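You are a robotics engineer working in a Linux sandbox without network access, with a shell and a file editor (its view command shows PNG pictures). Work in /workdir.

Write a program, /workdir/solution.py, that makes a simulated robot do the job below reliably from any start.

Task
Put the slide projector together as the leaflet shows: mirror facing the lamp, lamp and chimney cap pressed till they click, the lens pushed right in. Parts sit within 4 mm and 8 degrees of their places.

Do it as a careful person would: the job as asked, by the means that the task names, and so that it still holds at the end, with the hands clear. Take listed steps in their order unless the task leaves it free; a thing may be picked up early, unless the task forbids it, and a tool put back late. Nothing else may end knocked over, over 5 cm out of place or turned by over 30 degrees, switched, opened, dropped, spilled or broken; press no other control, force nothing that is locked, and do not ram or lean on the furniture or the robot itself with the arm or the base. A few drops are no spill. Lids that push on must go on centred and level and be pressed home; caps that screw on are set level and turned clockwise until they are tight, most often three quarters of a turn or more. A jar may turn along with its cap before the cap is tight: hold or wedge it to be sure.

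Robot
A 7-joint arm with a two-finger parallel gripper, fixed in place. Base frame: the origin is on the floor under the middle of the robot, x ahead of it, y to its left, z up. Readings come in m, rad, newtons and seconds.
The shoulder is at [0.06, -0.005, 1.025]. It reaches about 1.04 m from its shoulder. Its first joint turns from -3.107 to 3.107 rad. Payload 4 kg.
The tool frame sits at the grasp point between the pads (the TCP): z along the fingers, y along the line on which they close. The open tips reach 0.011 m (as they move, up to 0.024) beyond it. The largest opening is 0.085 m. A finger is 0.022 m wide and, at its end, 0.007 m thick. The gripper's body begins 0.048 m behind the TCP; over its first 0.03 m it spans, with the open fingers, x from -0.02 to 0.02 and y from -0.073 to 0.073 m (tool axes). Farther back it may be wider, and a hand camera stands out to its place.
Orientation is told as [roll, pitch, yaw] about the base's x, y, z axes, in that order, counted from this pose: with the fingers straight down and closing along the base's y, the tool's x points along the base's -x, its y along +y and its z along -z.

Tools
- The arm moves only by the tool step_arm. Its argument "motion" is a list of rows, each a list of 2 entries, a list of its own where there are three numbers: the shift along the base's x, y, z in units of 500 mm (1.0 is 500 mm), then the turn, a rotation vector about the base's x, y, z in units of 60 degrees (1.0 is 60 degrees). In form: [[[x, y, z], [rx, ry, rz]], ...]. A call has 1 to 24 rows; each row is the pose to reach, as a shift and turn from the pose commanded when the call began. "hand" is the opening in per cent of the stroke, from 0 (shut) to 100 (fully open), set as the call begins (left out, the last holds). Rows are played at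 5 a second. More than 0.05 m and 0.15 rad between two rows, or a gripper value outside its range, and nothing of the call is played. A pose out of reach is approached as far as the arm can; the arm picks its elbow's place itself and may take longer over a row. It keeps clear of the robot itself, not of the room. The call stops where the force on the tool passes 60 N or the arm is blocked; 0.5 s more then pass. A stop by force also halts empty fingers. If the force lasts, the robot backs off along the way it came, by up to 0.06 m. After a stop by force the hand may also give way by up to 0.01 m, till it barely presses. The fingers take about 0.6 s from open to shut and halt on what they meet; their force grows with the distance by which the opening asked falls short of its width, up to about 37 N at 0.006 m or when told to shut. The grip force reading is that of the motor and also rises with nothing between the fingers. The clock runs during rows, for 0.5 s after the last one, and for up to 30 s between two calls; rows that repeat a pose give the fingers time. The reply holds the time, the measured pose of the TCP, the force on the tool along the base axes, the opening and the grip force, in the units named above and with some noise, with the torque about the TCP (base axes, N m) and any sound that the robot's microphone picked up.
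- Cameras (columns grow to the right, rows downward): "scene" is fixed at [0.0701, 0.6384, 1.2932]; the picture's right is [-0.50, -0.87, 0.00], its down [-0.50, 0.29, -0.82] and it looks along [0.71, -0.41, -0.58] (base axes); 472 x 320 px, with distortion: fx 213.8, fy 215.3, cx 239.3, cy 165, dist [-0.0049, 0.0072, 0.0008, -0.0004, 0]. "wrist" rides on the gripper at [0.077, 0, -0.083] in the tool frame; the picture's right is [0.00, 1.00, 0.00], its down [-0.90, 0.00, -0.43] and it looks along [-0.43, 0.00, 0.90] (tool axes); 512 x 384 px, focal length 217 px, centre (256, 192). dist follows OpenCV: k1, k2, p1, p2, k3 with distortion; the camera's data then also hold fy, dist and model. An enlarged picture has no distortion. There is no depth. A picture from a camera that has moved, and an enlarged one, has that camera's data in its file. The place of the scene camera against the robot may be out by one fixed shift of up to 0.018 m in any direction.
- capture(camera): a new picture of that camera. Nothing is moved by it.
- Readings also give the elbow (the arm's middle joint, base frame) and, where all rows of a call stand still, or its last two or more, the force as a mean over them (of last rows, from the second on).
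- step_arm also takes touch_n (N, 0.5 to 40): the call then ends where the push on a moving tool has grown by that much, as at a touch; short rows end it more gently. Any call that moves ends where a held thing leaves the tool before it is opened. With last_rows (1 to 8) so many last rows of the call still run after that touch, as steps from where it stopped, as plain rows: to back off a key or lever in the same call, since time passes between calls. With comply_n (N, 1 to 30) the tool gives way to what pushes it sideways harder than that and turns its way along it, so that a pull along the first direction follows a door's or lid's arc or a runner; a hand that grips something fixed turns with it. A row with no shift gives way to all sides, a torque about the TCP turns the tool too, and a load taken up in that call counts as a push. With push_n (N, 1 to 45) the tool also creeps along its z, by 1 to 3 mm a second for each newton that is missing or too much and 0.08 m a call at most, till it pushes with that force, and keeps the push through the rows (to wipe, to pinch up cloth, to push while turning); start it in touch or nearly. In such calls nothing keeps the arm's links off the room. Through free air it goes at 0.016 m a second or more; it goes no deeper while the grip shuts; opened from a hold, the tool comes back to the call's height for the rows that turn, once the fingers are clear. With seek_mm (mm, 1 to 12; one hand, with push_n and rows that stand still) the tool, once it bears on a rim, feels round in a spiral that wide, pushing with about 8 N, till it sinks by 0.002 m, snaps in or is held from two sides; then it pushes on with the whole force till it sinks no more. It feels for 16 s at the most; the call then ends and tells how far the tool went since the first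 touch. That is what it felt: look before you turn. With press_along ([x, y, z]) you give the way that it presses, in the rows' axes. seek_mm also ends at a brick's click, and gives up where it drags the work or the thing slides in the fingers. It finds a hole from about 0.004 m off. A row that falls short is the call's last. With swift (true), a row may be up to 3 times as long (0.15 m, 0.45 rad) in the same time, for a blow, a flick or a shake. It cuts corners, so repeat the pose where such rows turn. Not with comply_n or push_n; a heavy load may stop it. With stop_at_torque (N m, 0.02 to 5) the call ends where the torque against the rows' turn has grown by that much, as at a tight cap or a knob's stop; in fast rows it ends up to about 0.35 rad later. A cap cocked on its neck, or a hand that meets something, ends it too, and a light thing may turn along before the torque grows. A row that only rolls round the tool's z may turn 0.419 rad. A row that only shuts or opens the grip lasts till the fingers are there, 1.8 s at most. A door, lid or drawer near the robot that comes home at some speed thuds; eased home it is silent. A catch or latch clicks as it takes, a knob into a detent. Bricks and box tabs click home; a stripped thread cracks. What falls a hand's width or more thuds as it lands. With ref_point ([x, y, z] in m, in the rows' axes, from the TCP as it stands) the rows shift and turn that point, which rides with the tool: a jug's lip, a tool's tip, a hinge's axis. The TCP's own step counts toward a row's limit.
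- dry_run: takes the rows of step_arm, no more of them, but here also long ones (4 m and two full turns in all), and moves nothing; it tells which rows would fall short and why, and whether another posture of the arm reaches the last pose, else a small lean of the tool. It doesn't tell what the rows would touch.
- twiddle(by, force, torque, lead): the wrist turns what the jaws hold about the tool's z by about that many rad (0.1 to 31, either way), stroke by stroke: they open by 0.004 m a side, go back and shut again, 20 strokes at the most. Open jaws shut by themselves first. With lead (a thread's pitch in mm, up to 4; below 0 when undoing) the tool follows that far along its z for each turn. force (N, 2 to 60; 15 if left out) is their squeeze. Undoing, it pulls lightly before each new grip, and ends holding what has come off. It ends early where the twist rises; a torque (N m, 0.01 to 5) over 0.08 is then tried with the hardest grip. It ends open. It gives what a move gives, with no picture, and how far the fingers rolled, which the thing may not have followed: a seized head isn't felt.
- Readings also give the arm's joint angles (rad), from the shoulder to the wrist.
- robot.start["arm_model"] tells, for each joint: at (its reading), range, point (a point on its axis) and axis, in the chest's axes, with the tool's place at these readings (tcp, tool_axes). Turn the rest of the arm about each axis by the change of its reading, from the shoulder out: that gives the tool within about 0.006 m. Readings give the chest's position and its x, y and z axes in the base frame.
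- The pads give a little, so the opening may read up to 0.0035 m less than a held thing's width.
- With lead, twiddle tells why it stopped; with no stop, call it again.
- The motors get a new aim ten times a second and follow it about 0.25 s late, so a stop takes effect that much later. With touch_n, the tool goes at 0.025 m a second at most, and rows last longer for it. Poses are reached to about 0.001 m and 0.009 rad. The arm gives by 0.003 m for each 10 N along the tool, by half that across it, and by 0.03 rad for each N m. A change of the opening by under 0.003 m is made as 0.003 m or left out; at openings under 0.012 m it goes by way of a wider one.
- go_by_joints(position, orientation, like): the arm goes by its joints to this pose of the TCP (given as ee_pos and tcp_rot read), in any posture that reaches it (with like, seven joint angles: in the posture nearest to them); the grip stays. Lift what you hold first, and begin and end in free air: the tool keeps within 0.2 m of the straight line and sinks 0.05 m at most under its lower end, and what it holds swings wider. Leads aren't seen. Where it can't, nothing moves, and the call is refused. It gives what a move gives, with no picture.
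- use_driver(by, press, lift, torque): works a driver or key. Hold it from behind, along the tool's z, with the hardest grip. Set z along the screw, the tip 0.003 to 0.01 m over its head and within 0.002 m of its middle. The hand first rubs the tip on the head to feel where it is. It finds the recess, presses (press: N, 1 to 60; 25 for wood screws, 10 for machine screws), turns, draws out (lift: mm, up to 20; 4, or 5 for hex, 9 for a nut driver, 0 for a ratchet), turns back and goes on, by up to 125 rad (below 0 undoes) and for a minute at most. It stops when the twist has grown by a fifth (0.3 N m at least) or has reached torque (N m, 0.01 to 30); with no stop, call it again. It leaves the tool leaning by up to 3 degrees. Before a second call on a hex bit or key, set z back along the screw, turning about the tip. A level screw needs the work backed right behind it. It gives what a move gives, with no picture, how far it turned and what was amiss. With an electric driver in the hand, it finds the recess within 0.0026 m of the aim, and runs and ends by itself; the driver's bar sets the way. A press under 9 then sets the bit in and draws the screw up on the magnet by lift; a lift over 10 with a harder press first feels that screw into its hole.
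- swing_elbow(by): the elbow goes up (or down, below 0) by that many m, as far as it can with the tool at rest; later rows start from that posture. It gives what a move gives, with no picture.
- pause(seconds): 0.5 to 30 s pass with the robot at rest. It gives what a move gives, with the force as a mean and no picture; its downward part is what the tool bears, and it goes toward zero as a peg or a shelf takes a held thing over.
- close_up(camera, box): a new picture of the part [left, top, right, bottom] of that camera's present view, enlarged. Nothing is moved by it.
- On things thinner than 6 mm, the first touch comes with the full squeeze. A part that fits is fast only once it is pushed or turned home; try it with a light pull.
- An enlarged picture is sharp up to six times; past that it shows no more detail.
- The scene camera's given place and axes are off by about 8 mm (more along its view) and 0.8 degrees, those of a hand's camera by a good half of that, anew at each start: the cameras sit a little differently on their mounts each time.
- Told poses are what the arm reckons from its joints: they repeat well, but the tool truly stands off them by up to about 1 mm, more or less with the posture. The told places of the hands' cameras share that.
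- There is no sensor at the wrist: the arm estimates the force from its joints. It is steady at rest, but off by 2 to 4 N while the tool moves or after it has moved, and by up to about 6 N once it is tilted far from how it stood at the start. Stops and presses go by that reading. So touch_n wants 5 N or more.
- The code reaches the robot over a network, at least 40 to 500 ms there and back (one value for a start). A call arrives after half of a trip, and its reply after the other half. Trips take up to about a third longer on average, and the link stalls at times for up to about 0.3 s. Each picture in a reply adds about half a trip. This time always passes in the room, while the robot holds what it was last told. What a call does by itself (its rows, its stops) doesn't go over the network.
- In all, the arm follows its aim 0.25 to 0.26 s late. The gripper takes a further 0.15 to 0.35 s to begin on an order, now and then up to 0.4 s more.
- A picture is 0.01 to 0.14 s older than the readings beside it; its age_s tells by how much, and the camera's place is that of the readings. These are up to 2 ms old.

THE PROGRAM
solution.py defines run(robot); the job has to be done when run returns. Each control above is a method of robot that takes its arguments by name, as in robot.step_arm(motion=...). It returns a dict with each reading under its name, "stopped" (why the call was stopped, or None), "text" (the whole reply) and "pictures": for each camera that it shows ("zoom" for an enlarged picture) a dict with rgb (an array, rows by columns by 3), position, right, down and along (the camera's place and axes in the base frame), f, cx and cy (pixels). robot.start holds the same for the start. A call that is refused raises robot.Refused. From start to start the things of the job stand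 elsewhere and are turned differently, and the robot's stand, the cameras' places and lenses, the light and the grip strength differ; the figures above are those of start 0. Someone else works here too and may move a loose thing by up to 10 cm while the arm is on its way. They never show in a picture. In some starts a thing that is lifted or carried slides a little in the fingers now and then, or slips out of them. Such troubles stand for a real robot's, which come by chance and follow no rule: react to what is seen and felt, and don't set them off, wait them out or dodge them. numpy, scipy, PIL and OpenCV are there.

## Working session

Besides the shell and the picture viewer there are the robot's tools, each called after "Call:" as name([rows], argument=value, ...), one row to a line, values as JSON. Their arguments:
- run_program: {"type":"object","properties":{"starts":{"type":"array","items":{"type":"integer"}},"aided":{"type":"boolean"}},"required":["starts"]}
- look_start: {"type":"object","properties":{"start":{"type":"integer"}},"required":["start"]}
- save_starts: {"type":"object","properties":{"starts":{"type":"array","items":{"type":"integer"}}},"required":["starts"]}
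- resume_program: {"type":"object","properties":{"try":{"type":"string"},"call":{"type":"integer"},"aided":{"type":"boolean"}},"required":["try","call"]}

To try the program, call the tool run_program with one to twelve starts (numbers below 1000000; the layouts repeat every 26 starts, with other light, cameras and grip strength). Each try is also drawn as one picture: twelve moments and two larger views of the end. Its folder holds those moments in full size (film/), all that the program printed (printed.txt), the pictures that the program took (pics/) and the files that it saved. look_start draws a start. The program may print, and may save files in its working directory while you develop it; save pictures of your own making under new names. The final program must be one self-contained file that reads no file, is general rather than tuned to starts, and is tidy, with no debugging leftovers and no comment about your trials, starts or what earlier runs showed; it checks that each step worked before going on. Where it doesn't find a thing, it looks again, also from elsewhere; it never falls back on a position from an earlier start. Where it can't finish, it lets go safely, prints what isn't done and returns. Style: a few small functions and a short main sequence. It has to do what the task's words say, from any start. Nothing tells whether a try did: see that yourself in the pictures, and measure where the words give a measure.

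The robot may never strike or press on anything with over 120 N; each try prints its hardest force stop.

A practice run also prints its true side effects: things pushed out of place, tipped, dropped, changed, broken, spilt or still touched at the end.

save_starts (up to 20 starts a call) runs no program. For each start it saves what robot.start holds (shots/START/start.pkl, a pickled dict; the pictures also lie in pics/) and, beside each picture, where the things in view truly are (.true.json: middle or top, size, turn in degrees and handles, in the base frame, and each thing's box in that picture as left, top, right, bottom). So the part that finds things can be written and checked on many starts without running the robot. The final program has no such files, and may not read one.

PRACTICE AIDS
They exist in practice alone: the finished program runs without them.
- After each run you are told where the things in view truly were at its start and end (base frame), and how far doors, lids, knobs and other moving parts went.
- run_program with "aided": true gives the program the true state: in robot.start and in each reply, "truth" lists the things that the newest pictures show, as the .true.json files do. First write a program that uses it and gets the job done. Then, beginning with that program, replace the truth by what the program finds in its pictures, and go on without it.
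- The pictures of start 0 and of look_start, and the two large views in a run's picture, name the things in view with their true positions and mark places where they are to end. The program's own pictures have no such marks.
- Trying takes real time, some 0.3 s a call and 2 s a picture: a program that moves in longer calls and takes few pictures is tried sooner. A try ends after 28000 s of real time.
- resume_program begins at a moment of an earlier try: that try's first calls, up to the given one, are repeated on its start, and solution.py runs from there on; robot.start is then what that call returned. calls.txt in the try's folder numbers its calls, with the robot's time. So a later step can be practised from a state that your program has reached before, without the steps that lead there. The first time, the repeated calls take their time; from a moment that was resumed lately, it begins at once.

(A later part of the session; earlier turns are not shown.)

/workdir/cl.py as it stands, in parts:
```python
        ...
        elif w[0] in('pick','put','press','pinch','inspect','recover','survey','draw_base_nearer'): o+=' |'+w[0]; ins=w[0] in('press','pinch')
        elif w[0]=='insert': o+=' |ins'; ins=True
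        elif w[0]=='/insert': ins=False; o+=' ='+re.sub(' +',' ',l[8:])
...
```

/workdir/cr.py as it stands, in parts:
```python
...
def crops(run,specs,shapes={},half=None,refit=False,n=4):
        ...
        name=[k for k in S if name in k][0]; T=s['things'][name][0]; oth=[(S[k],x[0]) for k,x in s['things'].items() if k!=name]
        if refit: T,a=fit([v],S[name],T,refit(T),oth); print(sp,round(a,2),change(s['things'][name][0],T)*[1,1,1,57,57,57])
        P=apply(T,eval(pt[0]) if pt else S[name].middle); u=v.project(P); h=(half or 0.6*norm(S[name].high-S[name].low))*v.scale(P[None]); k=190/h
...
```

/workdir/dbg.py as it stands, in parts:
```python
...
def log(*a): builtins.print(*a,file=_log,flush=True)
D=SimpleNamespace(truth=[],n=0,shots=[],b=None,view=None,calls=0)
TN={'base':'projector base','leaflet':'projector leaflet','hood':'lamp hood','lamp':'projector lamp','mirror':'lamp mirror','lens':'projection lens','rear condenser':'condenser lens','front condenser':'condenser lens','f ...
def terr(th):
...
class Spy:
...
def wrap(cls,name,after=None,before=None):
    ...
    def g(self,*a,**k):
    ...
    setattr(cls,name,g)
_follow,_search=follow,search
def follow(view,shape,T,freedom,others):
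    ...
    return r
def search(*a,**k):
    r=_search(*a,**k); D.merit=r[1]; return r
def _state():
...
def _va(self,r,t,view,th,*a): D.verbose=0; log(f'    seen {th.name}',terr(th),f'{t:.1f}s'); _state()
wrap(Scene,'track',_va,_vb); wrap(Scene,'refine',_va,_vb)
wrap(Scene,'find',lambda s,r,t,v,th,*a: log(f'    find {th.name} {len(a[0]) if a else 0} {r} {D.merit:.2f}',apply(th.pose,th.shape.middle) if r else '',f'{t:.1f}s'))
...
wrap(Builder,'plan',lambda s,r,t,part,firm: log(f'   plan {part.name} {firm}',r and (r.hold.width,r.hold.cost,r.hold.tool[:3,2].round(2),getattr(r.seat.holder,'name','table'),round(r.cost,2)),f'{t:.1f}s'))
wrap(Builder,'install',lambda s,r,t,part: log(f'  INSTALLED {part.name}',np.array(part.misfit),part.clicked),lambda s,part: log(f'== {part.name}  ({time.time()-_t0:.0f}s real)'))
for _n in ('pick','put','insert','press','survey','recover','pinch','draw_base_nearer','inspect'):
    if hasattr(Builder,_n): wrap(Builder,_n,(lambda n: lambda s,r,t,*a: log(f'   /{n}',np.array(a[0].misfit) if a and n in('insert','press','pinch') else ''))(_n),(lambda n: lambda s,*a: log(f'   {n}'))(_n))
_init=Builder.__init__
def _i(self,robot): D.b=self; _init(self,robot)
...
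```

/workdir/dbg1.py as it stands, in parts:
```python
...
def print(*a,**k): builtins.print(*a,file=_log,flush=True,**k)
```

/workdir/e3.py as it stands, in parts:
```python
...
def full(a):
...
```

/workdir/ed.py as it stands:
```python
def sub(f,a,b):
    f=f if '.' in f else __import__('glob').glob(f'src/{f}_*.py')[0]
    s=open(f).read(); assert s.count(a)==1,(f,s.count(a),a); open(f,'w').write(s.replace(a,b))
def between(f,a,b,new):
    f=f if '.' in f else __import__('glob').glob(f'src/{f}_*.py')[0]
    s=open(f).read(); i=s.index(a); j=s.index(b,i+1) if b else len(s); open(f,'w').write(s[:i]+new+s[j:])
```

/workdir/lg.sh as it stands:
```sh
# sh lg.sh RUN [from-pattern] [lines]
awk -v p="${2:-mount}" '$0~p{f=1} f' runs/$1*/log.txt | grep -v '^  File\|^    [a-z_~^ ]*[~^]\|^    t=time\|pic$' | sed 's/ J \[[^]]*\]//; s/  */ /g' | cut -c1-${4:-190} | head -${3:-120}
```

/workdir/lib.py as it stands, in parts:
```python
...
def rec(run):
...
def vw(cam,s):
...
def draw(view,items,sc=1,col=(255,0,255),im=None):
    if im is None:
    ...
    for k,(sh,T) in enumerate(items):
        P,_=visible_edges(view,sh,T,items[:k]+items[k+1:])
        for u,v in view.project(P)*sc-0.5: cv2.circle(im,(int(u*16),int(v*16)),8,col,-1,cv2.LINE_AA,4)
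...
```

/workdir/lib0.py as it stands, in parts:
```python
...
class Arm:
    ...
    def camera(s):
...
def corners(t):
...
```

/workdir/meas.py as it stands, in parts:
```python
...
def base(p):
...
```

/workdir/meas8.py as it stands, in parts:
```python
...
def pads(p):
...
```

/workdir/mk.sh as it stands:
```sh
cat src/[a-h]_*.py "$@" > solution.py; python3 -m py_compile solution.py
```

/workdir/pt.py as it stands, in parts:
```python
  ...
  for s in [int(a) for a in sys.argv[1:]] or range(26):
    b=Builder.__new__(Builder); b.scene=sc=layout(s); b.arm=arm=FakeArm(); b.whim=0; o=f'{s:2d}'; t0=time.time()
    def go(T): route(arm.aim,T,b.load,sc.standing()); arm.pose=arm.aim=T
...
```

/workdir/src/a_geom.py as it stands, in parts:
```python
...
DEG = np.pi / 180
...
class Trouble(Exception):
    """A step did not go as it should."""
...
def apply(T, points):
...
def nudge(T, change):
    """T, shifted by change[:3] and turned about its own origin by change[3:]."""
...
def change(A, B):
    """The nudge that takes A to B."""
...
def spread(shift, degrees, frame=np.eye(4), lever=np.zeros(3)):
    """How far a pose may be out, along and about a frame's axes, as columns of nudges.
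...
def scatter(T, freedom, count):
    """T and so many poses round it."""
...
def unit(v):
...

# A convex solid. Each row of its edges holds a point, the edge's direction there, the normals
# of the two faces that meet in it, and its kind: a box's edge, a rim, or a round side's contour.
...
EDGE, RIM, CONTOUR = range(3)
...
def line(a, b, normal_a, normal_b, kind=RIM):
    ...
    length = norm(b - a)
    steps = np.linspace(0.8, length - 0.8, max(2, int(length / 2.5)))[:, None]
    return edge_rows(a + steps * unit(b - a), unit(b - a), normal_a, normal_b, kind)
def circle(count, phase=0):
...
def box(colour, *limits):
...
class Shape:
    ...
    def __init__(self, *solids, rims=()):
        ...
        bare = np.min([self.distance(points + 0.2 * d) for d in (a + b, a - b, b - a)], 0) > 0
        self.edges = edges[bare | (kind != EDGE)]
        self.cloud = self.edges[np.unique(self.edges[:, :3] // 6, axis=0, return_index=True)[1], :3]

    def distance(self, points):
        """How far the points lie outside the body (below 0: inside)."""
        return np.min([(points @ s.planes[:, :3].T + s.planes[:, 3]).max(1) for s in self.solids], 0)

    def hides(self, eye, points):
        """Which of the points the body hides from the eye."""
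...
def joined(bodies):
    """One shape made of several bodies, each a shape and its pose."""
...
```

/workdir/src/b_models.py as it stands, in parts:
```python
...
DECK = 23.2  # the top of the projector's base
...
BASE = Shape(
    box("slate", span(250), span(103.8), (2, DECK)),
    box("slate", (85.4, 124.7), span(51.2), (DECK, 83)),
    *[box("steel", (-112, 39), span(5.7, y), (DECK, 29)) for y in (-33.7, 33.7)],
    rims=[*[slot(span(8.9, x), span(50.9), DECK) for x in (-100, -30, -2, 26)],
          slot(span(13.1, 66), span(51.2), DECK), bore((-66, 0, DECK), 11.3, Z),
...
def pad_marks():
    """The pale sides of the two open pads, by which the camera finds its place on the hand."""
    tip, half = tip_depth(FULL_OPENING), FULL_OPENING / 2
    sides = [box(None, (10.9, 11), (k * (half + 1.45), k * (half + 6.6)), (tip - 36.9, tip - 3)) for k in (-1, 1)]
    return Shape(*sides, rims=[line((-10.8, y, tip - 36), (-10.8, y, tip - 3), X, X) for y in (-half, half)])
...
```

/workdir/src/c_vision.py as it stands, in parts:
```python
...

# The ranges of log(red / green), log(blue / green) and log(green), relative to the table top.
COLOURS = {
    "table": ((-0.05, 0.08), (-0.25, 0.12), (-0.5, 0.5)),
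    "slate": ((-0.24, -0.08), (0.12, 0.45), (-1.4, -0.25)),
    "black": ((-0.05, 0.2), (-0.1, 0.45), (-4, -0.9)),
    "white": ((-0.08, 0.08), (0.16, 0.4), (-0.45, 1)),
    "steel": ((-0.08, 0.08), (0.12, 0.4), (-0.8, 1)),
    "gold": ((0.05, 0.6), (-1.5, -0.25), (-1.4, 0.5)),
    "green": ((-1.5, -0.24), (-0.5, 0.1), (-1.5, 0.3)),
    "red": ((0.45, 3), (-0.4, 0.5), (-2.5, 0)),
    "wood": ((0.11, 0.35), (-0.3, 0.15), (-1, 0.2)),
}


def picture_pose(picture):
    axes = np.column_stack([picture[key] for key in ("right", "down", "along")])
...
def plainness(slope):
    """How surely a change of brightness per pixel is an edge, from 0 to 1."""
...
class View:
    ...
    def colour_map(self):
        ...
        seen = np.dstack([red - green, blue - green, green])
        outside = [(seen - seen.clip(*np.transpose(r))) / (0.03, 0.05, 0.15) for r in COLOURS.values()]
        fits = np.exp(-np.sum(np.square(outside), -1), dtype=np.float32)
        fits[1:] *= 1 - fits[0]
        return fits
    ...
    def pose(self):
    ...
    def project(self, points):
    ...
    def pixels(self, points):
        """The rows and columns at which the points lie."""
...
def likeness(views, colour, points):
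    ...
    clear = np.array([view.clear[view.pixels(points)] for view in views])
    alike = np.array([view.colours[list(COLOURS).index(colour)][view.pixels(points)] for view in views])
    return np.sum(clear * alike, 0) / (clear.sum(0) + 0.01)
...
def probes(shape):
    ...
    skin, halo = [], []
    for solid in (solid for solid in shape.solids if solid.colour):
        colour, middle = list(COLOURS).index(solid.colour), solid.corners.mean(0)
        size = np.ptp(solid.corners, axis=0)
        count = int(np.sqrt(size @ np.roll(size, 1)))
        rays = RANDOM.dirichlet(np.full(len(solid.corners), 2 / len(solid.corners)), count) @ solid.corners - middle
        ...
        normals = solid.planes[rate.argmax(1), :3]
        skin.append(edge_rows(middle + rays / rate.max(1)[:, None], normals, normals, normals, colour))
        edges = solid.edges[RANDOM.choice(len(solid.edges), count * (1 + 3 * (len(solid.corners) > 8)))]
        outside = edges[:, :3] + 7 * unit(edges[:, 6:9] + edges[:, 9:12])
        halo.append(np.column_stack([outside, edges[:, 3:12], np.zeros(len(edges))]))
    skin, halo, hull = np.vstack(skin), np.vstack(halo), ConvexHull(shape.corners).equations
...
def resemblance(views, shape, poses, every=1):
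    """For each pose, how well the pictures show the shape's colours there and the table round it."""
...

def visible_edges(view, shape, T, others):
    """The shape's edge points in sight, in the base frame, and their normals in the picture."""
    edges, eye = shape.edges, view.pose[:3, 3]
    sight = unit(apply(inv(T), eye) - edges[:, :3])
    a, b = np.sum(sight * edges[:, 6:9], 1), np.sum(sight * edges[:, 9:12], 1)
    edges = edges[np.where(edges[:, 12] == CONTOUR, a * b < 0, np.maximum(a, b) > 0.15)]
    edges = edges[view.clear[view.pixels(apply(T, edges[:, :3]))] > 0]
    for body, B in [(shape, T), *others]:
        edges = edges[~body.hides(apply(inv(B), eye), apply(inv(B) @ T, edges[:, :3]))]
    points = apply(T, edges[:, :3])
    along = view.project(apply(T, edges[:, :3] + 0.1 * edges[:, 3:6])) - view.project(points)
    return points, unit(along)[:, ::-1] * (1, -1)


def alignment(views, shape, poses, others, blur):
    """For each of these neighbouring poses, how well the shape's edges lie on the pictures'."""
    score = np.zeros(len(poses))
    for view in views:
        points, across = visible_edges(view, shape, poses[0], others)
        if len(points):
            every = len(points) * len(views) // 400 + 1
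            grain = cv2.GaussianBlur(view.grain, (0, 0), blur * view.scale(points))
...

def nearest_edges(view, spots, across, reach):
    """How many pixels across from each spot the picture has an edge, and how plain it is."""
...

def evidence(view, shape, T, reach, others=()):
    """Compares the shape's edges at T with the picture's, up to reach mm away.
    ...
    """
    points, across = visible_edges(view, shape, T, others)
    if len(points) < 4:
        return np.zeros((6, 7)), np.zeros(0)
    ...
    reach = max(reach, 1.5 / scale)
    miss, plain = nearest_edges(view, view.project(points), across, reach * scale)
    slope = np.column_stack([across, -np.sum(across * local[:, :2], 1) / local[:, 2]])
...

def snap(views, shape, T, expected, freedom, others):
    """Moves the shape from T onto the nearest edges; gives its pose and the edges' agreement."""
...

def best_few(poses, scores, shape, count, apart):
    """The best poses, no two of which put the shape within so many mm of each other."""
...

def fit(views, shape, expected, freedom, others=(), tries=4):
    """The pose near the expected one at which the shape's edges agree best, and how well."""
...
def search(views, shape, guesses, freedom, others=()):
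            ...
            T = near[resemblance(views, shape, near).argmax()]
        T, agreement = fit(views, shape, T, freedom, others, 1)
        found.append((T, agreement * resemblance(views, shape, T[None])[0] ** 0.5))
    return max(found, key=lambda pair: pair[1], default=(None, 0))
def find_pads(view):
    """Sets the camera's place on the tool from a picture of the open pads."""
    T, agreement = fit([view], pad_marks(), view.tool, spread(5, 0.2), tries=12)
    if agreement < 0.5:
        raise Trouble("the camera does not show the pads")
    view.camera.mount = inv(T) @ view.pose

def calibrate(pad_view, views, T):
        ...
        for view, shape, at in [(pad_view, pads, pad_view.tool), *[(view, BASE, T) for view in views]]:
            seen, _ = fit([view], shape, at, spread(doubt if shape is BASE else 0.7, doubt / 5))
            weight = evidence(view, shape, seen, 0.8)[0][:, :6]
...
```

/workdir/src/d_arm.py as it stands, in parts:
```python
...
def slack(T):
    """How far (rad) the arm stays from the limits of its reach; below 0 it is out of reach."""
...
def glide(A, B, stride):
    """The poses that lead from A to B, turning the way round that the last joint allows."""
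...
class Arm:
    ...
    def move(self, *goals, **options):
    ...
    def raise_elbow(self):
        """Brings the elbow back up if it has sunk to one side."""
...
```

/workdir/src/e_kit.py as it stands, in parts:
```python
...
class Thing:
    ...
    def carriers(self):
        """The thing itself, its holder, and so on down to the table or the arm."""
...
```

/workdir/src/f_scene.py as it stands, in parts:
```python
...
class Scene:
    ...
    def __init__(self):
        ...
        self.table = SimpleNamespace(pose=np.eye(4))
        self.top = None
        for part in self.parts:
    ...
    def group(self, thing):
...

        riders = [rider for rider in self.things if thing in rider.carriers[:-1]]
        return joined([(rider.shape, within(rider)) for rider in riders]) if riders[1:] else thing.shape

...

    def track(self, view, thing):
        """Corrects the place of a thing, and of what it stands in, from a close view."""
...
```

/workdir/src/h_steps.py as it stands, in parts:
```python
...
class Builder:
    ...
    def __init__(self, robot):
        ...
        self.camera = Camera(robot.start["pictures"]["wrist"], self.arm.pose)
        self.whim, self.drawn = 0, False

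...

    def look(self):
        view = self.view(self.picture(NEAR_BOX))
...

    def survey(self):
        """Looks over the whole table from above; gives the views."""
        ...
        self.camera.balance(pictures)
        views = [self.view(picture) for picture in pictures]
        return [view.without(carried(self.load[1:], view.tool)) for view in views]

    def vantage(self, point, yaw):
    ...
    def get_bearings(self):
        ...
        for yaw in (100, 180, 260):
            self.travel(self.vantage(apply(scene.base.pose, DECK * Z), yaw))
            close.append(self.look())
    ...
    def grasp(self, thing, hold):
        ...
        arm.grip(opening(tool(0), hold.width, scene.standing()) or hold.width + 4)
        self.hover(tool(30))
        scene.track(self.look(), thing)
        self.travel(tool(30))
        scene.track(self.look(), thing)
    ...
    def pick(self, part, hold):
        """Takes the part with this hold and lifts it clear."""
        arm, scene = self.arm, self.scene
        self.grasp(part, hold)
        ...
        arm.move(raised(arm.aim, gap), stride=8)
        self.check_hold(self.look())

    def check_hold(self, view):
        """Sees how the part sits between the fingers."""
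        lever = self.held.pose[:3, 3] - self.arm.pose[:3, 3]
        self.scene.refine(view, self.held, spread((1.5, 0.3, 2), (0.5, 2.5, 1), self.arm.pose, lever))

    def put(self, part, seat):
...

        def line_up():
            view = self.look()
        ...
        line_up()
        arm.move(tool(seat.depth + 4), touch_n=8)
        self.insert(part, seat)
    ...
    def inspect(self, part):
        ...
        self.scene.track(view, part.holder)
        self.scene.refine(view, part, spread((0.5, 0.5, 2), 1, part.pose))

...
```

```bash
cd /workdir; sh lg.sh 024_start4 '== first slide' 44 | cut -c1-150 | sed -n '16,44p'; grep -A22 '== lamp' runs/024_start12/log.txt | grep 'pic$\|seen'; grep -A60 '== first slide' runs/024_start4/log.txt | grep 'pic$' | tr '\n' ' '
```

```text
 #183 348.9s 2 hand=0.0 [ 524.2 -248.4 809.3] [ -0. -0. 151.] F [0.5 1.9 0.5] w 2.8
 #184 350.6s 5 [ 524.1 -248.7 833. ] [ -0. -0. 151.] F [-0.3 0.2 -2. ] w 2.8
 fit 0.74 [ 0.2 0.1 0.5 -0.1 -0.2 0.3]
 seen first slide err [ 1.8 -0.1 -0. ] yaw 0.4 tilt 0.4/0 0.1s
 /pick 
 put
 #186 354.8s 13 [471.8 58.6 954.8] [ 0. -1. 60.] F [ 1.1 -0.2 -1.1] w 2.8
 fit 0.51 [-0.3 -0.1 0. -0. 0. 0.1]
 fit 0.58 [ 0. -0.1 -0. 0.2 -0. -0. ]
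 seen slide carrier err [-0.9 0.4 -0. ] yaw -0.1 tilt 0.3/0 0.1s
 seen slide carrier err [-0.9 0.4 -0. ] yaw -0.1 tilt 0.3/0 0.7s
 fit 0.63 [-0.2 -0.3 0.4 -0.1 0.1 -0.1]
 seen first slide err [-1.4 -0.2 0.8] yaw -0.0 tilt 0.2/0 0.1s
 #188 357.6s 3 [471.4 57.9 881.8] [ 0. -1. 60.] F [ 0.6 1.5 -0.9] w 2.8
 fit 0.51 [ 0.6 0. 0. -0. -0. -0.5]
 fit 0.58 [-0. -0.1 0. 0.2 -0. 0.1]
 seen slide carrier err [ 0.2 0.6 -0. ] yaw -0.6 tilt 0.5/0 0.1s
 seen slide carrier err [ 0.2 0.6 -0. ] yaw -0.6 tilt 0.5/0 0.6s
 fit 0.74 [-2.7 -4. 4.1 -2.6 2. -0. ]
 seen first slide err [-2.4 -3.5 4.9] yaw -0.1 tilt 3.1/0 0.1s
 #190 360.3s 2 touch_n=8 [473.1 59.7 870. ] [-0. -4. 59.] F [ 1.1 2. -0.1] w 2.8
 insert
 #191 361.5s 3 touch_n=7 [473.2 59.8 869.7] [-0. -4. 59.] F [0.6 1.3 0.3] w 2.8 stopped in row 1: the force on the tool changed by as much as was aske
 #192 378.9s 2 push_n=10 seek_mm=5 [471. 63.8 869.5] [-0. -4. 59.] F [-1.3 -5. 8.6] w 2.8 the tool went since the first touch: [-0.0024, 0.0045, 0.0]
 #193 380.1s 2 [471.8 67.5 880.2] [-0. -4. 59.] F [ 0.5 1.8 -1.6] w 2.8
 !! TROUBLE the first slide does not go in
 recover
 #194 381.3s 2 hand=0.0 [471.6 67.4 880. ] [-0. -4. 59.] F [ 0.5 1.7 -1.6] w 2.8
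 #195 382.9s 4 [470.9 66.8 990.4] [-0. -4. 59.] F [ 0.6 1. -2. ] w 2.8
  #20 pic
    seen lamp err [-1.1  0.7 -0.5] yaw -148.9 tilt 90.0/90 0.2s
  #22 pic
    seen lamp err [-0.9  0.6 -0.5] yaw -148.5 tilt 90.0/90 0.2s
  #26 pic
    seen lamp err [-0.7 -2.7 -7.4] yaw 89.5 tilt 76.8/90 0.2s
  #29 pic
  #49 pic
    seen base err [0.  0.  0.4] yaw 0.4 tilt 0.1/0 0.4s
    seen lamp err [ 4.3 -6.6 -4. ] yaw 179.6 tilt 0.5/20 0.1s
  #51 pic
    seen base err [-0.1  0.2  0.4] yaw 0.3 tilt 0.1/0 0.3s
    seen lamp err [ 6.1 -8.3 -2.2] yaw 179.5 tilt 4.7/20 0.1s
  #69 pic
    seen base err [-0.1  0.1  0.5] yaw 0.4 tilt 0.0/0 0.3s
    seen lamp err [ 5.2 -7.7 -2.8] yaw 173.1 tilt 0.2/24 0.1s
  #71 pic
    seen base err [-0.1  0.2  0.5] yaw 0.3 tilt 0.0/0 0.3s
    seen lamp err [ 5.5 -7.7 -2.6] yaw 173.1 tilt 0.1/24 0.1s
  #89 pic
    seen base err [-0.6  0.1  0.5] yaw 0.4 tilt 0.0/0 0.3s
    seen lamp err [ 4.  -6.2 -1.8] yaw 168.5 tilt 0.4/19 0.1s
  #91 pic
    seen base err [-0.3  0.4  0.5] yaw 0.3 tilt 0.0/0 0.3s
    seen lamp err [ 3.6 -6.3 -1.8] yaw 169.3 tilt 0.0/20 0.1s
  #179 pic   #181 pic   #185 pic   #187 pic   #189 pic   #199 pic   #201 pic   #203 pic   #205 pic   #208 pic   #210 pic   #220 pic   #222 pic   #224 pic   #226 pic   #229 pic   #231 pic   #241 pic   #243 pic   #245 pic   #247 pic   #250 pic   #252 pic 
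```

```bash
cd /workdir; python3 - <<'EOF'
from cr import *
crops('024_start12',['lamp:26','lamp:29'],half=35); a=cv2.imread('m1.png')
crops('024_start4',['first:187','first:189'],half=45); b=cv2.imread('m1.png')
cv2.imwrite('m1.png',np.hstack([a,b]))
EOF
```

```text
(no output)
```

View /workdir/m1.png

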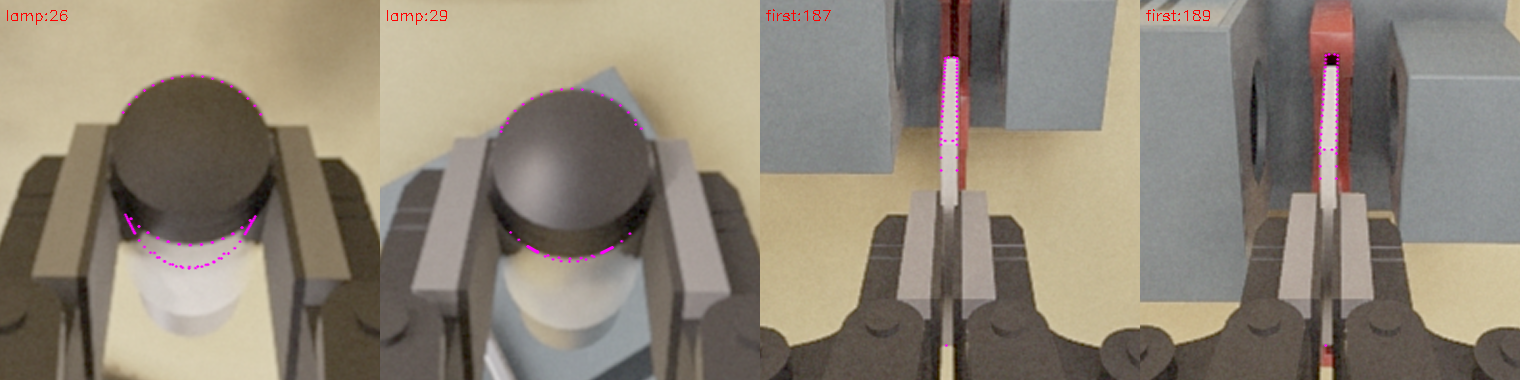

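```bash
cd /workdir; python3 - <<'EOF'
from ed import *
sub('a','max(2, int(length / 2.5))','max(5, int(length / 2.5))')
sub('a','''        self.edges = edges[bare | (kind != EDGE)]
''','''        self.edges = edges[bare | (kind != EDGE)]
        self.colours = np.array([solid.colour for solid in solids])[self.distances(self.edges[:, :3]).argmin(0)]
''')
sub('a','''    def distance(self, points):
        """How far the points lie outside the body (below 0: inside)."""
        return np.min([(points @ s.planes[:, :3].T + s.planes[:, 3]).max(1) for s in self.solids], 0)
''','''    def distances(self, points):
        """How far the points lie outside each solid (below 0: inside)."""
        return np.array([(points @ solid.planes[:, :3].T + solid.planes[:, 3]).max(1) for solid in self.solids])

    def distance(self, points):
        return self.distances(points).min(0)
''')
sub('a','''# A convex solid. Each row''','''# The ranges of log(red / green), log(blue / green) and log(green), relative to the table top.
COLOURS = np.array([
    ((-0.05, 0.08), (-0.25, 0.12), (-0.5, 0.5)),
    ((-0.24, -0.08), (0.12, 0.45), (-1.4, -0.25)),
    ((-0.05, 0.2), (-0.1, 0.45), (-4, -0.9)),
    ((-0.08, 0.08), (0.16, 0.4), (-0.45, 1)),
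    ((-0.08, 0.08), (0.12, 0.4), (-0.8, 1)),
    ((0.05, 0.6), (-1.5, -0.25), (-1.4, 0.5)),
    ((-1.5, -0.24), (-0.5, 0.1), (-1.5, 0.3)),
    ((0.45, 3), (-0.4, 0.5), (-2.5, 0)),
    ((0.11, 0.35), (-0.3, 0.15), (-1, 0.2)),
    ((-9, 9), (-9, 9), (-9, 9))])
BARE, SLATE, BLACK, WHITE, STEEL, GOLD, GREEN, RED, WOOD, ANY = range(len(COLOURS))

# A convex solid. Each row''')
between('c','# The ranges of log','def picture_pose','')
import re,glob
for f in glob.glob('src/*.py'):
    s=open(f).read()
    for c in 'slate black white steel gold green red wood'.split(): s=s.replace(f'"{c}"',c.upper())
    s=s.replace('"table"','BARE').replace('box(None,','box(ANY,'); open(f,'w').write(s)
sub('c','for r in COLOURS.values()]','for r in COLOURS]')
sub('c','fits[1:] *= 1 - fits[0]','fits[SLATE:ANY] *= 1 - fits[BARE]')
sub('c','view.colours[list(COLOURS).index(colour)]','view.colours[colour]')
sub('c','''    for solid in (solid for solid in shape.solids if solid.colour):
        colour, middle = list(COLOURS).index(solid.colour), solid.corners.mean(0)
        size = np.ptp(solid.corners, axis=0)
''','''    for solid in shape.solids:
        middle, size = solid.corners.mean(0), np.ptp(solid.corners, axis=0)
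''')
sub('c','normals, normals, normals, colour))','normals, normals, normals, solid.colour))')
sub('c','np.zeros(len(edges))]))','np.full(len(edges), BARE)]))')
between('c','def visible_edges','def alignment','''def visible_edges(view, shape, T, others):
    """The shape's edge points in sight, in the base frame, their normals in the picture and their colours."""
    edges, eye = shape.edges, view.pose[:3, 3]
    sight = unit(apply(inv(T), eye) - edges[:, :3])
    a, b = np.sum(sight * edges[:, 6:9], 1), np.sum(sight * edges[:, 9:12], 1)
    seen = np.flatnonzero(np.where(edges[:, 12] == CONTOUR, a * b < 0, np.maximum(a, b) > 0.15))
    seen = seen[view.clear[view.pixels(apply(T, edges[seen, :3]))] > 0]
    for body, B in [(shape, T), *others]:
        seen = seen[~body.hides(apply(inv(B), eye), apply(inv(B) @ T, edges[seen, :3]))]
    points = apply(T, edges[seen, :3])
    along = view.project(apply(T, edges[seen, :3] + 0.1 * edges[seen, 3:6])) - view.project(points)
    return points, unit(along)[:, ::-1] * (1, -1), shape.colours[seen]


def visibility(view, shape, T, others):
    """How many edge points in sight fix the shape's place, in the direction in which they are fewest."""
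    across = visible_edges(view, shape, T, others)[1]
    return np.linalg.eigvalsh(across.T @ across)[0]


''')
sub('c','        points, across = visible_edges(view, shape, poses[0], others)','        points, across, _ = visible_edges(view, shape, poses[0], others)')
between('c','def nearest_edges','def evidence','''def nearest_edges(view, spots, across, colours, reach):
    """How many pixels across from each spot the picture has an edge of that colour, and how plain it is."""
    steps = np.arange(-np.ceil(reach) - 3, np.ceil(reach) + 3.5, 0.5)
    columns, rows = (spots[:, None] + steps[:, None] * across[:, None] - 0.5).transpose(2, 0, 1)
    values = np.sqrt([map_coordinates(view.image[..., k], [rows, columns], order=1, mode="nearest") for k in range(3)])
    alike = map_coordinates(view.colours, [colours[:, None] + 0 * rows, rows, columns], order=1, mode="nearest")
    alike = 0.3 + 0.7 * np.maximum(alike[:, :-10], alike[:, 10:])
    slope = norm(values[..., 5:-3] - values[..., 3:-5], axis=0)
    before, here, after, steps = slope[:, :-2], slope[:, 1:-1], slope[:, 2:], steps[5:-5]
    merit = ((here >= after) & (here > before)) * alike * np.sqrt(here) * np.exp(-(steps / reach) ** 2)
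    best = np.arange(len(spots)), merit.argmax(1)
    between = 0.25 * (before - after)[best] / np.minimum((before - 2 * here + after)[best], -1e-9)
    return steps[best[1]] + between.clip(-0.25, 0.25), (merit[best] > 0) * alike[best] * plainness(here[best])


''')
sub('c','    points, across = visible_edges(view, shape, T, others)\n    if len','    points, across, colours = visible_edges(view, shape, T, others)\n    if len')
sub('c','view.project(points), across, reach * scale)','view.project(points), across, colours, reach * scale)')
between('c','def snap(','def best_few','''class Fit(namedtuple("Fit", "pose support count")):
    """A pose found for a shape, and how many of how many edge points agree with the pictures."""

    @property
    def agreement(self):
        return self.support / (self.count + 5)


def snap(views, shape, T, expected, freedom, others):
    """Moves the shape from T onto the nearest edges."""
    stiffness = inv(freedom @ freedom.T)
    for reach in (1.6, 1.2, 1, 0.8, 0.8):
        equations, agreement = zip(*[evidence(view, shape, T, reach, others) for view in views])
        total = sum(equations) + np.column_stack([stiffness, stiffness @ change(T, expected)])
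        T = nudge(T, np.linalg.solve(total[:, :6], total[:, 6]))
    agreement = np.concatenate(agreement)
    return Fit(T, agreement.sum(), len(agreement))


''')
between('c','def fit(','def search','''def fit(views, shape, expected, freedom, others=(), tries=4, widths=(1,)):
    """The pose at which the shape's edges agree best, sought over so many times its freedom."""
    found = [snap(views, shape, expected, expected, freedom, others)]
    for width in widths:
        poses = scatter(expected, width * freedom, 1500)
        for T in best_few(poses, alignment(views, shape, poses, others, 1.2), shape, tries, 4):
            near = scatter(T, 0.3 * width * freedom, 300)
            T = near[alignment(views, shape, near, others, 0.6).argmax()]
            found.append(snap(views, shape, T, expected, width * freedom, others))

    def merit(one):
        distance = norm(inv(freedom) @ change(expected, one.pose))
        return (one.support - 0.2 * one.count) / (found[0].count + 20) - 0.06 * np.log1p(distance ** 2 / 4)

    return max(found, key=merit)


''')
sub('c','''        T, agreement = fit(views, shape, T, freedom, others, 1)
        found.append((T, agreement * resemblance(views, shape, T[None])[0] ** 0.5))''','''        best = fit(views, shape, T, freedom, others, 1)
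        found.append((best.pose, best.agreement * resemblance(views, shape, best.pose[None])[0] ** 0.5))''')
sub('c','''    T, agreement = fit([view], pad_marks(), view.tool, spread(5, 0.2), tries=12)
    if agreement < 0.5:
        raise Trouble("the camera does not show the pads")
    view.camera.mount = inv(T) @ view.pose''','''    pads = fit([view], pad_marks(), view.tool, spread(5, 0.2), tries=12)
    if pads.agreement < 0.5:
        raise Trouble("the camera does not show the pads")
    view.camera.mount = inv(pads.pose) @ view.pose''')
sub('c','seen, _ = fit([view], shape, at, spread(doubt if shape is BASE else 0.7, doubt / 5))','seen = fit([view], shape, at, spread(doubt if shape is BASE else 0.7, doubt / 5)).pose')
between('f','    def track(',None,'''    def others(self, thing):
        """The bodies that may hide the thing and what it holds."""
        return [other.body for other in self.things if other.carriers[-1] and thing not in other.carriers[:-1]]

    def visibility(self, view, thing):
        return visibility(view, self.group(thing), thing.pose, self.others(thing))

    def follow(self, view, thing, freedom, least):
        """Corrects the place of a thing from a close view, if that shows enough of it."""
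        if self.visibility(view, thing) > 5:
            seen = fit([view], self.group(thing), thing.pose, freedom, self.others(thing), widths=(1, 3))
            if seen.agreement < least:
                raise Trouble(f"the {thing.name} is not where it was")
            thing.settle(seen.pose)

    def track(self, view, thing):
        """Corrects the place of a thing, and of what it stands in."""
        root = thing.carriers[-2]
        self.follow(view, root, spread((2.5, 2.5, 0.02), (0.02, 0.02, 1.5)), 0.2)
        if thing is not root:
            self.follow(view, thing, spread((0.4, 0.4, 0.1), (0.5, 0.5, 0.5)), 0.1)

    def watch(self, view):
        """Makes sure that the things in plain sight still stand where they did."""
        for thing in self.things:
            if thing.holder is self.table and thing is not self.leaflet and self.visibility(view, thing) > 20:
                self.track(view, thing)
''')
sub('f','''        riders = [rider for rider in self.things if thing in rider.carriers[:-1]]
        return joined([(rider.shape, within(rider)) for rider in riders]) if riders[1:] else thing.shape''','''        bodies = [(rider.shape, within(rider)) for rider in self.things if thing in rider.carriers[:-1]]
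        key = tuple((shape, T.tobytes()) for shape, T in bodies)
        if key not in self.groups:
            self.groups[key] = joined(bodies) if bodies[1:] else thing.shape
        return self.groups[key]''')
sub('f','self.top = None','self.top, self.groups = None, {}')
sub('h','self.scene.refine(view, self.held, spread((1.5, 0.3, 2), (0.5, 2.5, 1), self.arm.pose, lever))','self.scene.follow(view, self.held, spread((1.5, 0.3, 2), (0.5, 2.5, 1), self.arm.pose, lever), 0.1)')
sub('h','self.scene.refine(view, part, spread((0.5, 0.5, 2), 1, part.pose))','self.scene.follow(view, part, spread((0.5, 0.5, 2), 1, part.pose), 0.1)')
between('h','    def look(','    def survey','''    def look(self, box=NEAR_BOX):
        view = self.view(self.picture(box))
        self.arm.pose = view.tool
        return view

    def travel(self, goal):
        """Goes to a pose by a clear way, the last stretch gently."""
        *vias, goal = route(self.arm.aim, goal, self.load, self.scene.standing())
        if norm((goal - (vias or [self.arm.aim])[-1])[:3, 3]) > 120:
            vias.append(glide((vias or [self.arm.aim])[-1], goal, 10)[-8])
        if vias:
            self.arm.move(*vias)
        self.arm.move(goal, touch_n=14)

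    def hover(self, T, thing):
        """Goes high over a pose, or beside it if the thing shows much better from there, and looks round."""
        arm, scene, view = self.arm, self.scene, copy(self.overview)

        def sight(tool):
            view.tool = tool
            if slack(tool) < 0.1 or clearance(carried(self.load, tool), scene.standing()) < 15:
                return 0
            others = carried(self.load[1:], tool) + scene.standing(root)
            return min(visibility(view, scene.group(root), root.pose, others), 50)

        root, over = thing.carriers[-2] if thing else None, above(T, self.load, scene.standing())
        spots = [over] + [pose(gap * side) @ over for gap in (50, 100, 160) for side in circle(8) if thing]
        sights = np.array([sight(spot) for spot in spots] if thing else [1])
        arm.move(*route(arm.aim, spots[np.argmax(sights >= 0.7 * sights.max())], self.load, scene.standing()))
        arm.raise_elbow()
        view = self.look(None)
        scene.watch(view)
        if thing:
            scene.track(view, thing)
        return view

''')
sub('h','''        views = [self.view(picture) for picture in pictures]
''','''        views = [self.view(picture) for picture in pictures]
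        self.overview = views[0]
''')
sub('h','self.whim, self.drawn = 0, False','self.overview, self.whim, self.drawn = None, 0, False')
sub('h','''        self.hover(tool(30))
        scene.track(self.look(), thing)
''','''        self.hover(tool(30), thing)
''')
between('h','        def line_up():','        arm.move(tool(seat.depth + 4)','''        holder = seat.holder if seat.depth else None
        gap = way_out(part.shape, seat.pose, Hold(inv(part.place), arm.width, 0), seat.out, scene.standing())
        if not gap:
            raise Trouble(f"the {part.name} has shifted in the fingers")
        self.check_hold(self.hover(tool(gap), holder))
        self.travel(tool(gap))
        view = self.look()
        if holder:
            scene.track(view, holder)
        self.check_hold(view)
''')
sub('h','''            self.travel(self.vantage(apply(scene.base.pose, DECK * Z), yaw))''','''            self.arm.move(*route(self.arm.aim, self.vantage(apply(scene.base.pose, DECK * Z), yaw), self.load, scene.standing()))''')
between('dbg.py','_follow,_search=','def search','''_fit,_search=fit,search
def fit(views,shape,T,freedom,others=(),tries=4,widths=(1,)):
    r=_fit(views,shape,T,freedom,others,tries,widths)
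    if len(widths)>1:
        D.shots[-1].setdefault('fits',[]).append((getattr(D,'what',''),T,r[0],r.agreement,freedom))
        log(f'      fit {r.agreement:.2f}',change(T,r[0])*[1,1,1,57.3,57.3,57.3],r.count,D.what)
    return r
''')
sub('dbg.py',"wrap(Scene,'track',_va,_vb); wrap(Scene,'refine',_va,_vb)","wrap(Scene,'follow',_va,_vb)")
sub('dbg.py',"log(f'  INSTALLED {part.name}',np.array(part.misfit),part.clicked)","log(f'  INSTALLED {part.name}',D.mis,part.clicked)")
sub('dbg.py',"_init=Builder","wrap(Builder,'inspect',lambda s,r,t,p: setattr(D,'mis',np.array(p.misfit)))\n_init=Builder")
sub('lib.py','P,_=visible_edges(view,sh,T,items[:k]+items[k+1:])','P=visible_edges(view,sh,T,items[:k]+items[k+1:])[0]')
sub('cr.py','T,a=fit([v],S[name],T,refit(T),oth);','F=fit([v],S[name],T,refit(T),oth); T,a=F.pose,F.agreement;')
sub('cl.py',"re.findall(r'-?\\d+\\.\\d*',l)[1:]]","re.findall(r'-?\\d+\\.\\d*',l)[1:7]]")
EOF
cat > ih.py <<'EOF'
# replays the in-hand fits of recorded runs from the first (planned) hold
from lib import *
sc=Scene(); S={t.name:t.shape for t in sc.things}
for run in sys.argv[1:]:
    shots,cam=rec(run); first={}; o=''
    for s in shots:
        held=[n for n,(T,h) in s.get('things',{}).items() if h=='arm']
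        if not held: first={}; continue
        n=held[0]; F=[f for f in s.get('fits',[]) if f[0]==n]
        if not F: continue
        cam.mount=s['mount']; v=vw(cam,s)
        if n not in first: first[n]=inv(v.tool)@F[0][1]; o+=f'\n {n[:9]}'
        T=v.tool@first[n]; oth=[(S[k],x[0]) for k,x in s['things'].items() if k!=n]
        fr=spread((1.5,.3,2),(.5,2.5,1),v.tool,T[:3,3]-v.tool[:3,3]); res=[]
        for slip in (np.zeros(6),np.array([3,0,-3,0,6*DEG,0])):
            E=v.tool@pose(slip[:3],slip[3:])@first[n]
            r=fit([v],S[n],E,fr,oth,widths=(1,3)); d=change(np.eye(4),inv(v.tool)@r.pose@inv(first[n])); res.append((r,d))
        (r,d),(r2,d2)=res; o+=f' {r.agreement*100:.0f}[{d[0]:.1f} {d[2]:.1f} {d[4]/DEG:.0f}]'+('' if norm(apply(r.pose,(0,0,0))-apply(r2.pose,(0,0,0)))<1.5 else f'X[{d2[0]:.0f} {d2[2]:.0f} {d2[4]/DEG:.0f}]')
    print(run,o)
EOF
python3 ih.py 024_start12 024_start4 024_start2
```

```text
024_start12 
 lamp 50[-1.0 1.5 -0] 58[-0.7 1.1 -0] 63[-0.8 1.2 -0]
 lamp 56[-0.0 -0.3 4]X[2 -3 6] 72[-0.1 -0.3 4]
 lamp 74[-0.4 -1.1 0]X[-1 -1 3] 72[-0.4 -1.0 0]X[-1 -1 2]
 lamp 73[-0.4 -1.2 -1]X[-0 -1 1] 74[-0.3 -1.3 -1]X[-0 -1 1]
024_start4 
 lamp 53[-0.8 -0.1 -0] 46[-0.4 -0.7 -0] 47[-0.4 -0.6 -0]
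 mirror 52[-2.8 2.2 5] 72[-0.4 -0.7 0] 65[-1.0 -0.1 1]
 rear cond 63[-0.1 0.1 0] 54[-0.9 0.8 1] 48[-0.2 1.0 -0]
 front con 59[-0.7 0.2 0] 58[-0.5 0.4 -0] 50[-0.8 0.7 0]
 heat filt 66[-0.8 0.9 1] 60[-0.4 0.6 0] 60[-0.9 1.1 1]
 hood 34[-0.1 -0.6 -0]X[2 -3 -1] 39[-0.5 0.8 0]X[2 -4 -1] 36[-0.5 0.8 0]X[1 -2 -1]
 chimney c 79[-0.7 -0.2 -0] 58[-0.5 -0.6 -0] 57[-0.6 -0.6 0]
 slide car 64[0.2 -1.0 -1] 68[-0.6 -1.5 0]X[-0 -3 1] 67[-0.0 -2.5 0]
 first sli 34[-0.1 -0.9 0]X[1 -4 2] 66[-0.7 -0.8 1]X[2 -5 4] 59[-0.2 -1.8 1]X[2 -6 0]
 first sli 70[-0.7 -1.7 -4]X[-0 -6 -2] 57[0.0 -0.5 -0]X[3 -4 -6]
 first sli 66[-0.9 -2.1 -5]X[3 -2 6] 64[1.4 0.4 -8]X[0 -7 -4]
 first sli 50[1.2 1.0 -0]X[3 -2 6] 62[1.3 0.3 -8]X[3 -3 1]
024_start2 
 lamp 43[-0.1 0.2 -1]X[1 -1 0] 54[-0.1 1.0 -1] 53[-0.1 1.0 -1]
 lamp 57[-2.5 2.6 -0] 51[-2.0 2.0 -0] 68[-2.9 1.6 1]
 lamp 69[-1.0 -1.5 1]X[2 -5 5] 71[-1.0 -1.4 1]X[2 -5 5]
 lamp 62[-0.7 -0.3 1]X[-1 -1 4] 70[-0.6 -0.4 -0]X[-1 -0 3]
```

```bash
cd /workdir; cat > ag.py <<'EOF'
# per-edge agreement picture: python3 ag.py RUN name:call ...
from lib import *
sc=Scene(); S={t.name:t.shape for t in sc.things}; ims=[]
for sp in sys.argv[1:]:
    run,name,c=sp.split(':'); shots,cam=rec(run); name=[k for k in S if name in k][0]
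    s=[s for s in shots if s['call']==int(c)][0] if c.isdigit() else [s for s in shots if s.get('things',{}).get(name,(0,0))[1]=='arm'][int(c[1:])]
    cam.mount=s['mount']; v=vw(cam,s); T=s['things'][name][0]; oth=[(S[k],x[0]) for k,x in s['things'].items() if k!=name]
    T=snap([v],S[name],T,T,spread(.5,.5),oth).pose
    P,ac,col=visible_edges(v,S[name],T,oth); a=evidence(v,S[name],T,.8,oth)[1]
    im=np.ascontiguousarray(np.uint8(255*(s['pic']['rgb'][...,::-1]/255.)**0.7))
    for q,x in zip(v.project(P)-.5,a): cv2.circle(im,(int(q[0]*16),int(q[1]*16)),20,(0,255,0) if x>.6 else (255,100,0) if x>.25 else (0,0,255),-1,cv2.LINE_AA,4)
    m=cv2.cvtColor(np.uint8(255*v.colours[np.bincount(col).argmax()]),cv2.COLOR_GRAY2BGR); ims.append(np.vstack([im,cv2.resize(m,(512,192))]))
cv2.imwrite('m1.png',np.hstack(ims))
EOF
python3 ag.py 024_start4:hood:h1 024_start4:mirror:h0 024_start4:first:h0
```

```text
(no output)
```

View /workdir/m1.png

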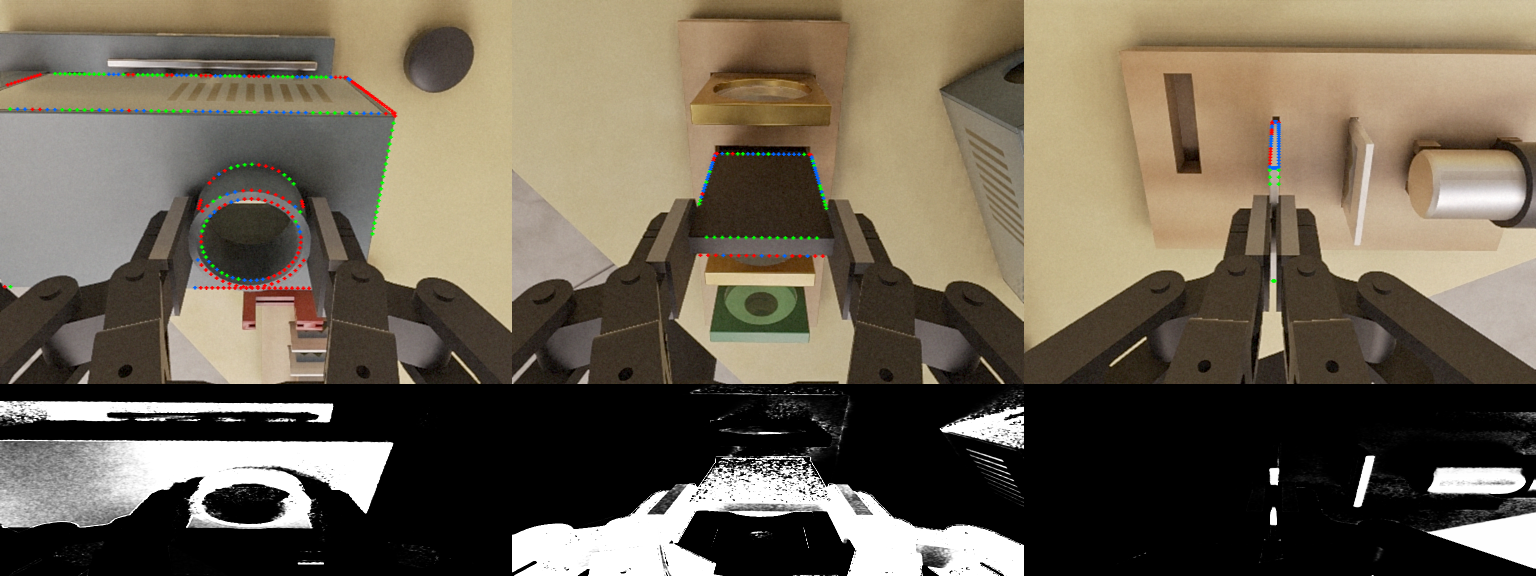

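```bash
cd /workdir; python3 - <<'EOF'
from ed import *
sub('c','alike = 0.3 + 0.7 *','alike = 0.7 + 0.3 *')
between('h','    def check_hold','    def put','''    def check_hold(self, views, expected):
        """Sees how the part sits between the fingers, by views that have different things behind it."""
        views = [view.seen_from(np.eye(4)) for view in views]
        freedom = spread((1.2, 0.3, 2), (0.5, 2, 1), lever=expected[:3, 3])
        self.held.place = fit(views, self.held.shape, expected, freedom, widths=(1, 3)).pose

''')
sub('h','''        self.check_hold(self.look())
''','')
sub('h','''        self.check_hold(self.hover(tool(gap), holder))
        self.travel(tool(gap))
        view = self.look()
        if holder:
            scene.track(view, holder)
        self.check_hold(view)
''','''        gripped, views = part.place, [self.hover(tool(gap), holder)]
        self.check_hold(views, gripped)
        self.travel(tool(gap))
        views.append(self.look())
        self.check_hold(views, gripped)
        if holder:
            scene.track(views[-1], holder)
''')
sub('c','''    @property
    def pose(self):
        return self.tool @''','''    def seen_from(self, tool):
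        """The same view, as if it had been taken with the tool at this pose."""
        view = copy(self)
        view.tool = tool
        return view

    @property
    def pose(self):
        return self.tool @''')
sub('h','arm, scene, view = self.arm, self.scene, copy(self.overview)','arm, scene = self.arm, self.scene')
sub('h','            view.tool = tool\n','')
sub('h','visibility(view, scene.group(root)','visibility(self.overview.seen_from(tool), scene.group(root)')
sub('dbg.py',"wrap(Scene,'follow',_va,_vb)","""wrap(Scene,'follow',_va,_vb)
def _true_in_hand(th):
    c=[t for t in D.truth if t['name']==TN.get(th.name,th.name)]
    if not c: return ''
    m=apply(th.pose,th.shape.middle); t=min(c,key=lambda t:norm(np.array(t['centre'])*1e3-m))
    return np.array(apply(inv(D.b.arm.pose),np.array(t['centre'])*1e3))
def _hb(self,views,exp): D.what=self.held.name; _state()
def _ha(self,r,t,views,exp):
    th=self.held; tr=_true_in_hand(th); _state()
    if len(tr): log(f'    hold {th.name} slid',tr-apply(exp,th.shape.middle),'err',apply(th.place,th.shape.middle)-tr,terr(th)[-24:])
wrap(Builder,'check_hold',_ha,_hb)""")
sub('cl.py',"        elif w[0]=='insert'","        elif w[0]=='hold':\n            a,b=[[float(x) for x in g.split()] for g in re.findall(r'\\[([^]]*)\\]',l)[:2]]\n            if max(map(abs,a))>2.2 or max(map(abs,b))>1.8: o+=f'<slid{a}err{b}>'.replace(' ','')\n        elif w[0]=='insert'")
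s=open('pt.py').read().replace('b.whim=0;','b.whim=0;'); open('pt.py','w').write(s)
EOF
sh mk.sh dbg.py
```

```text
(no output)
```

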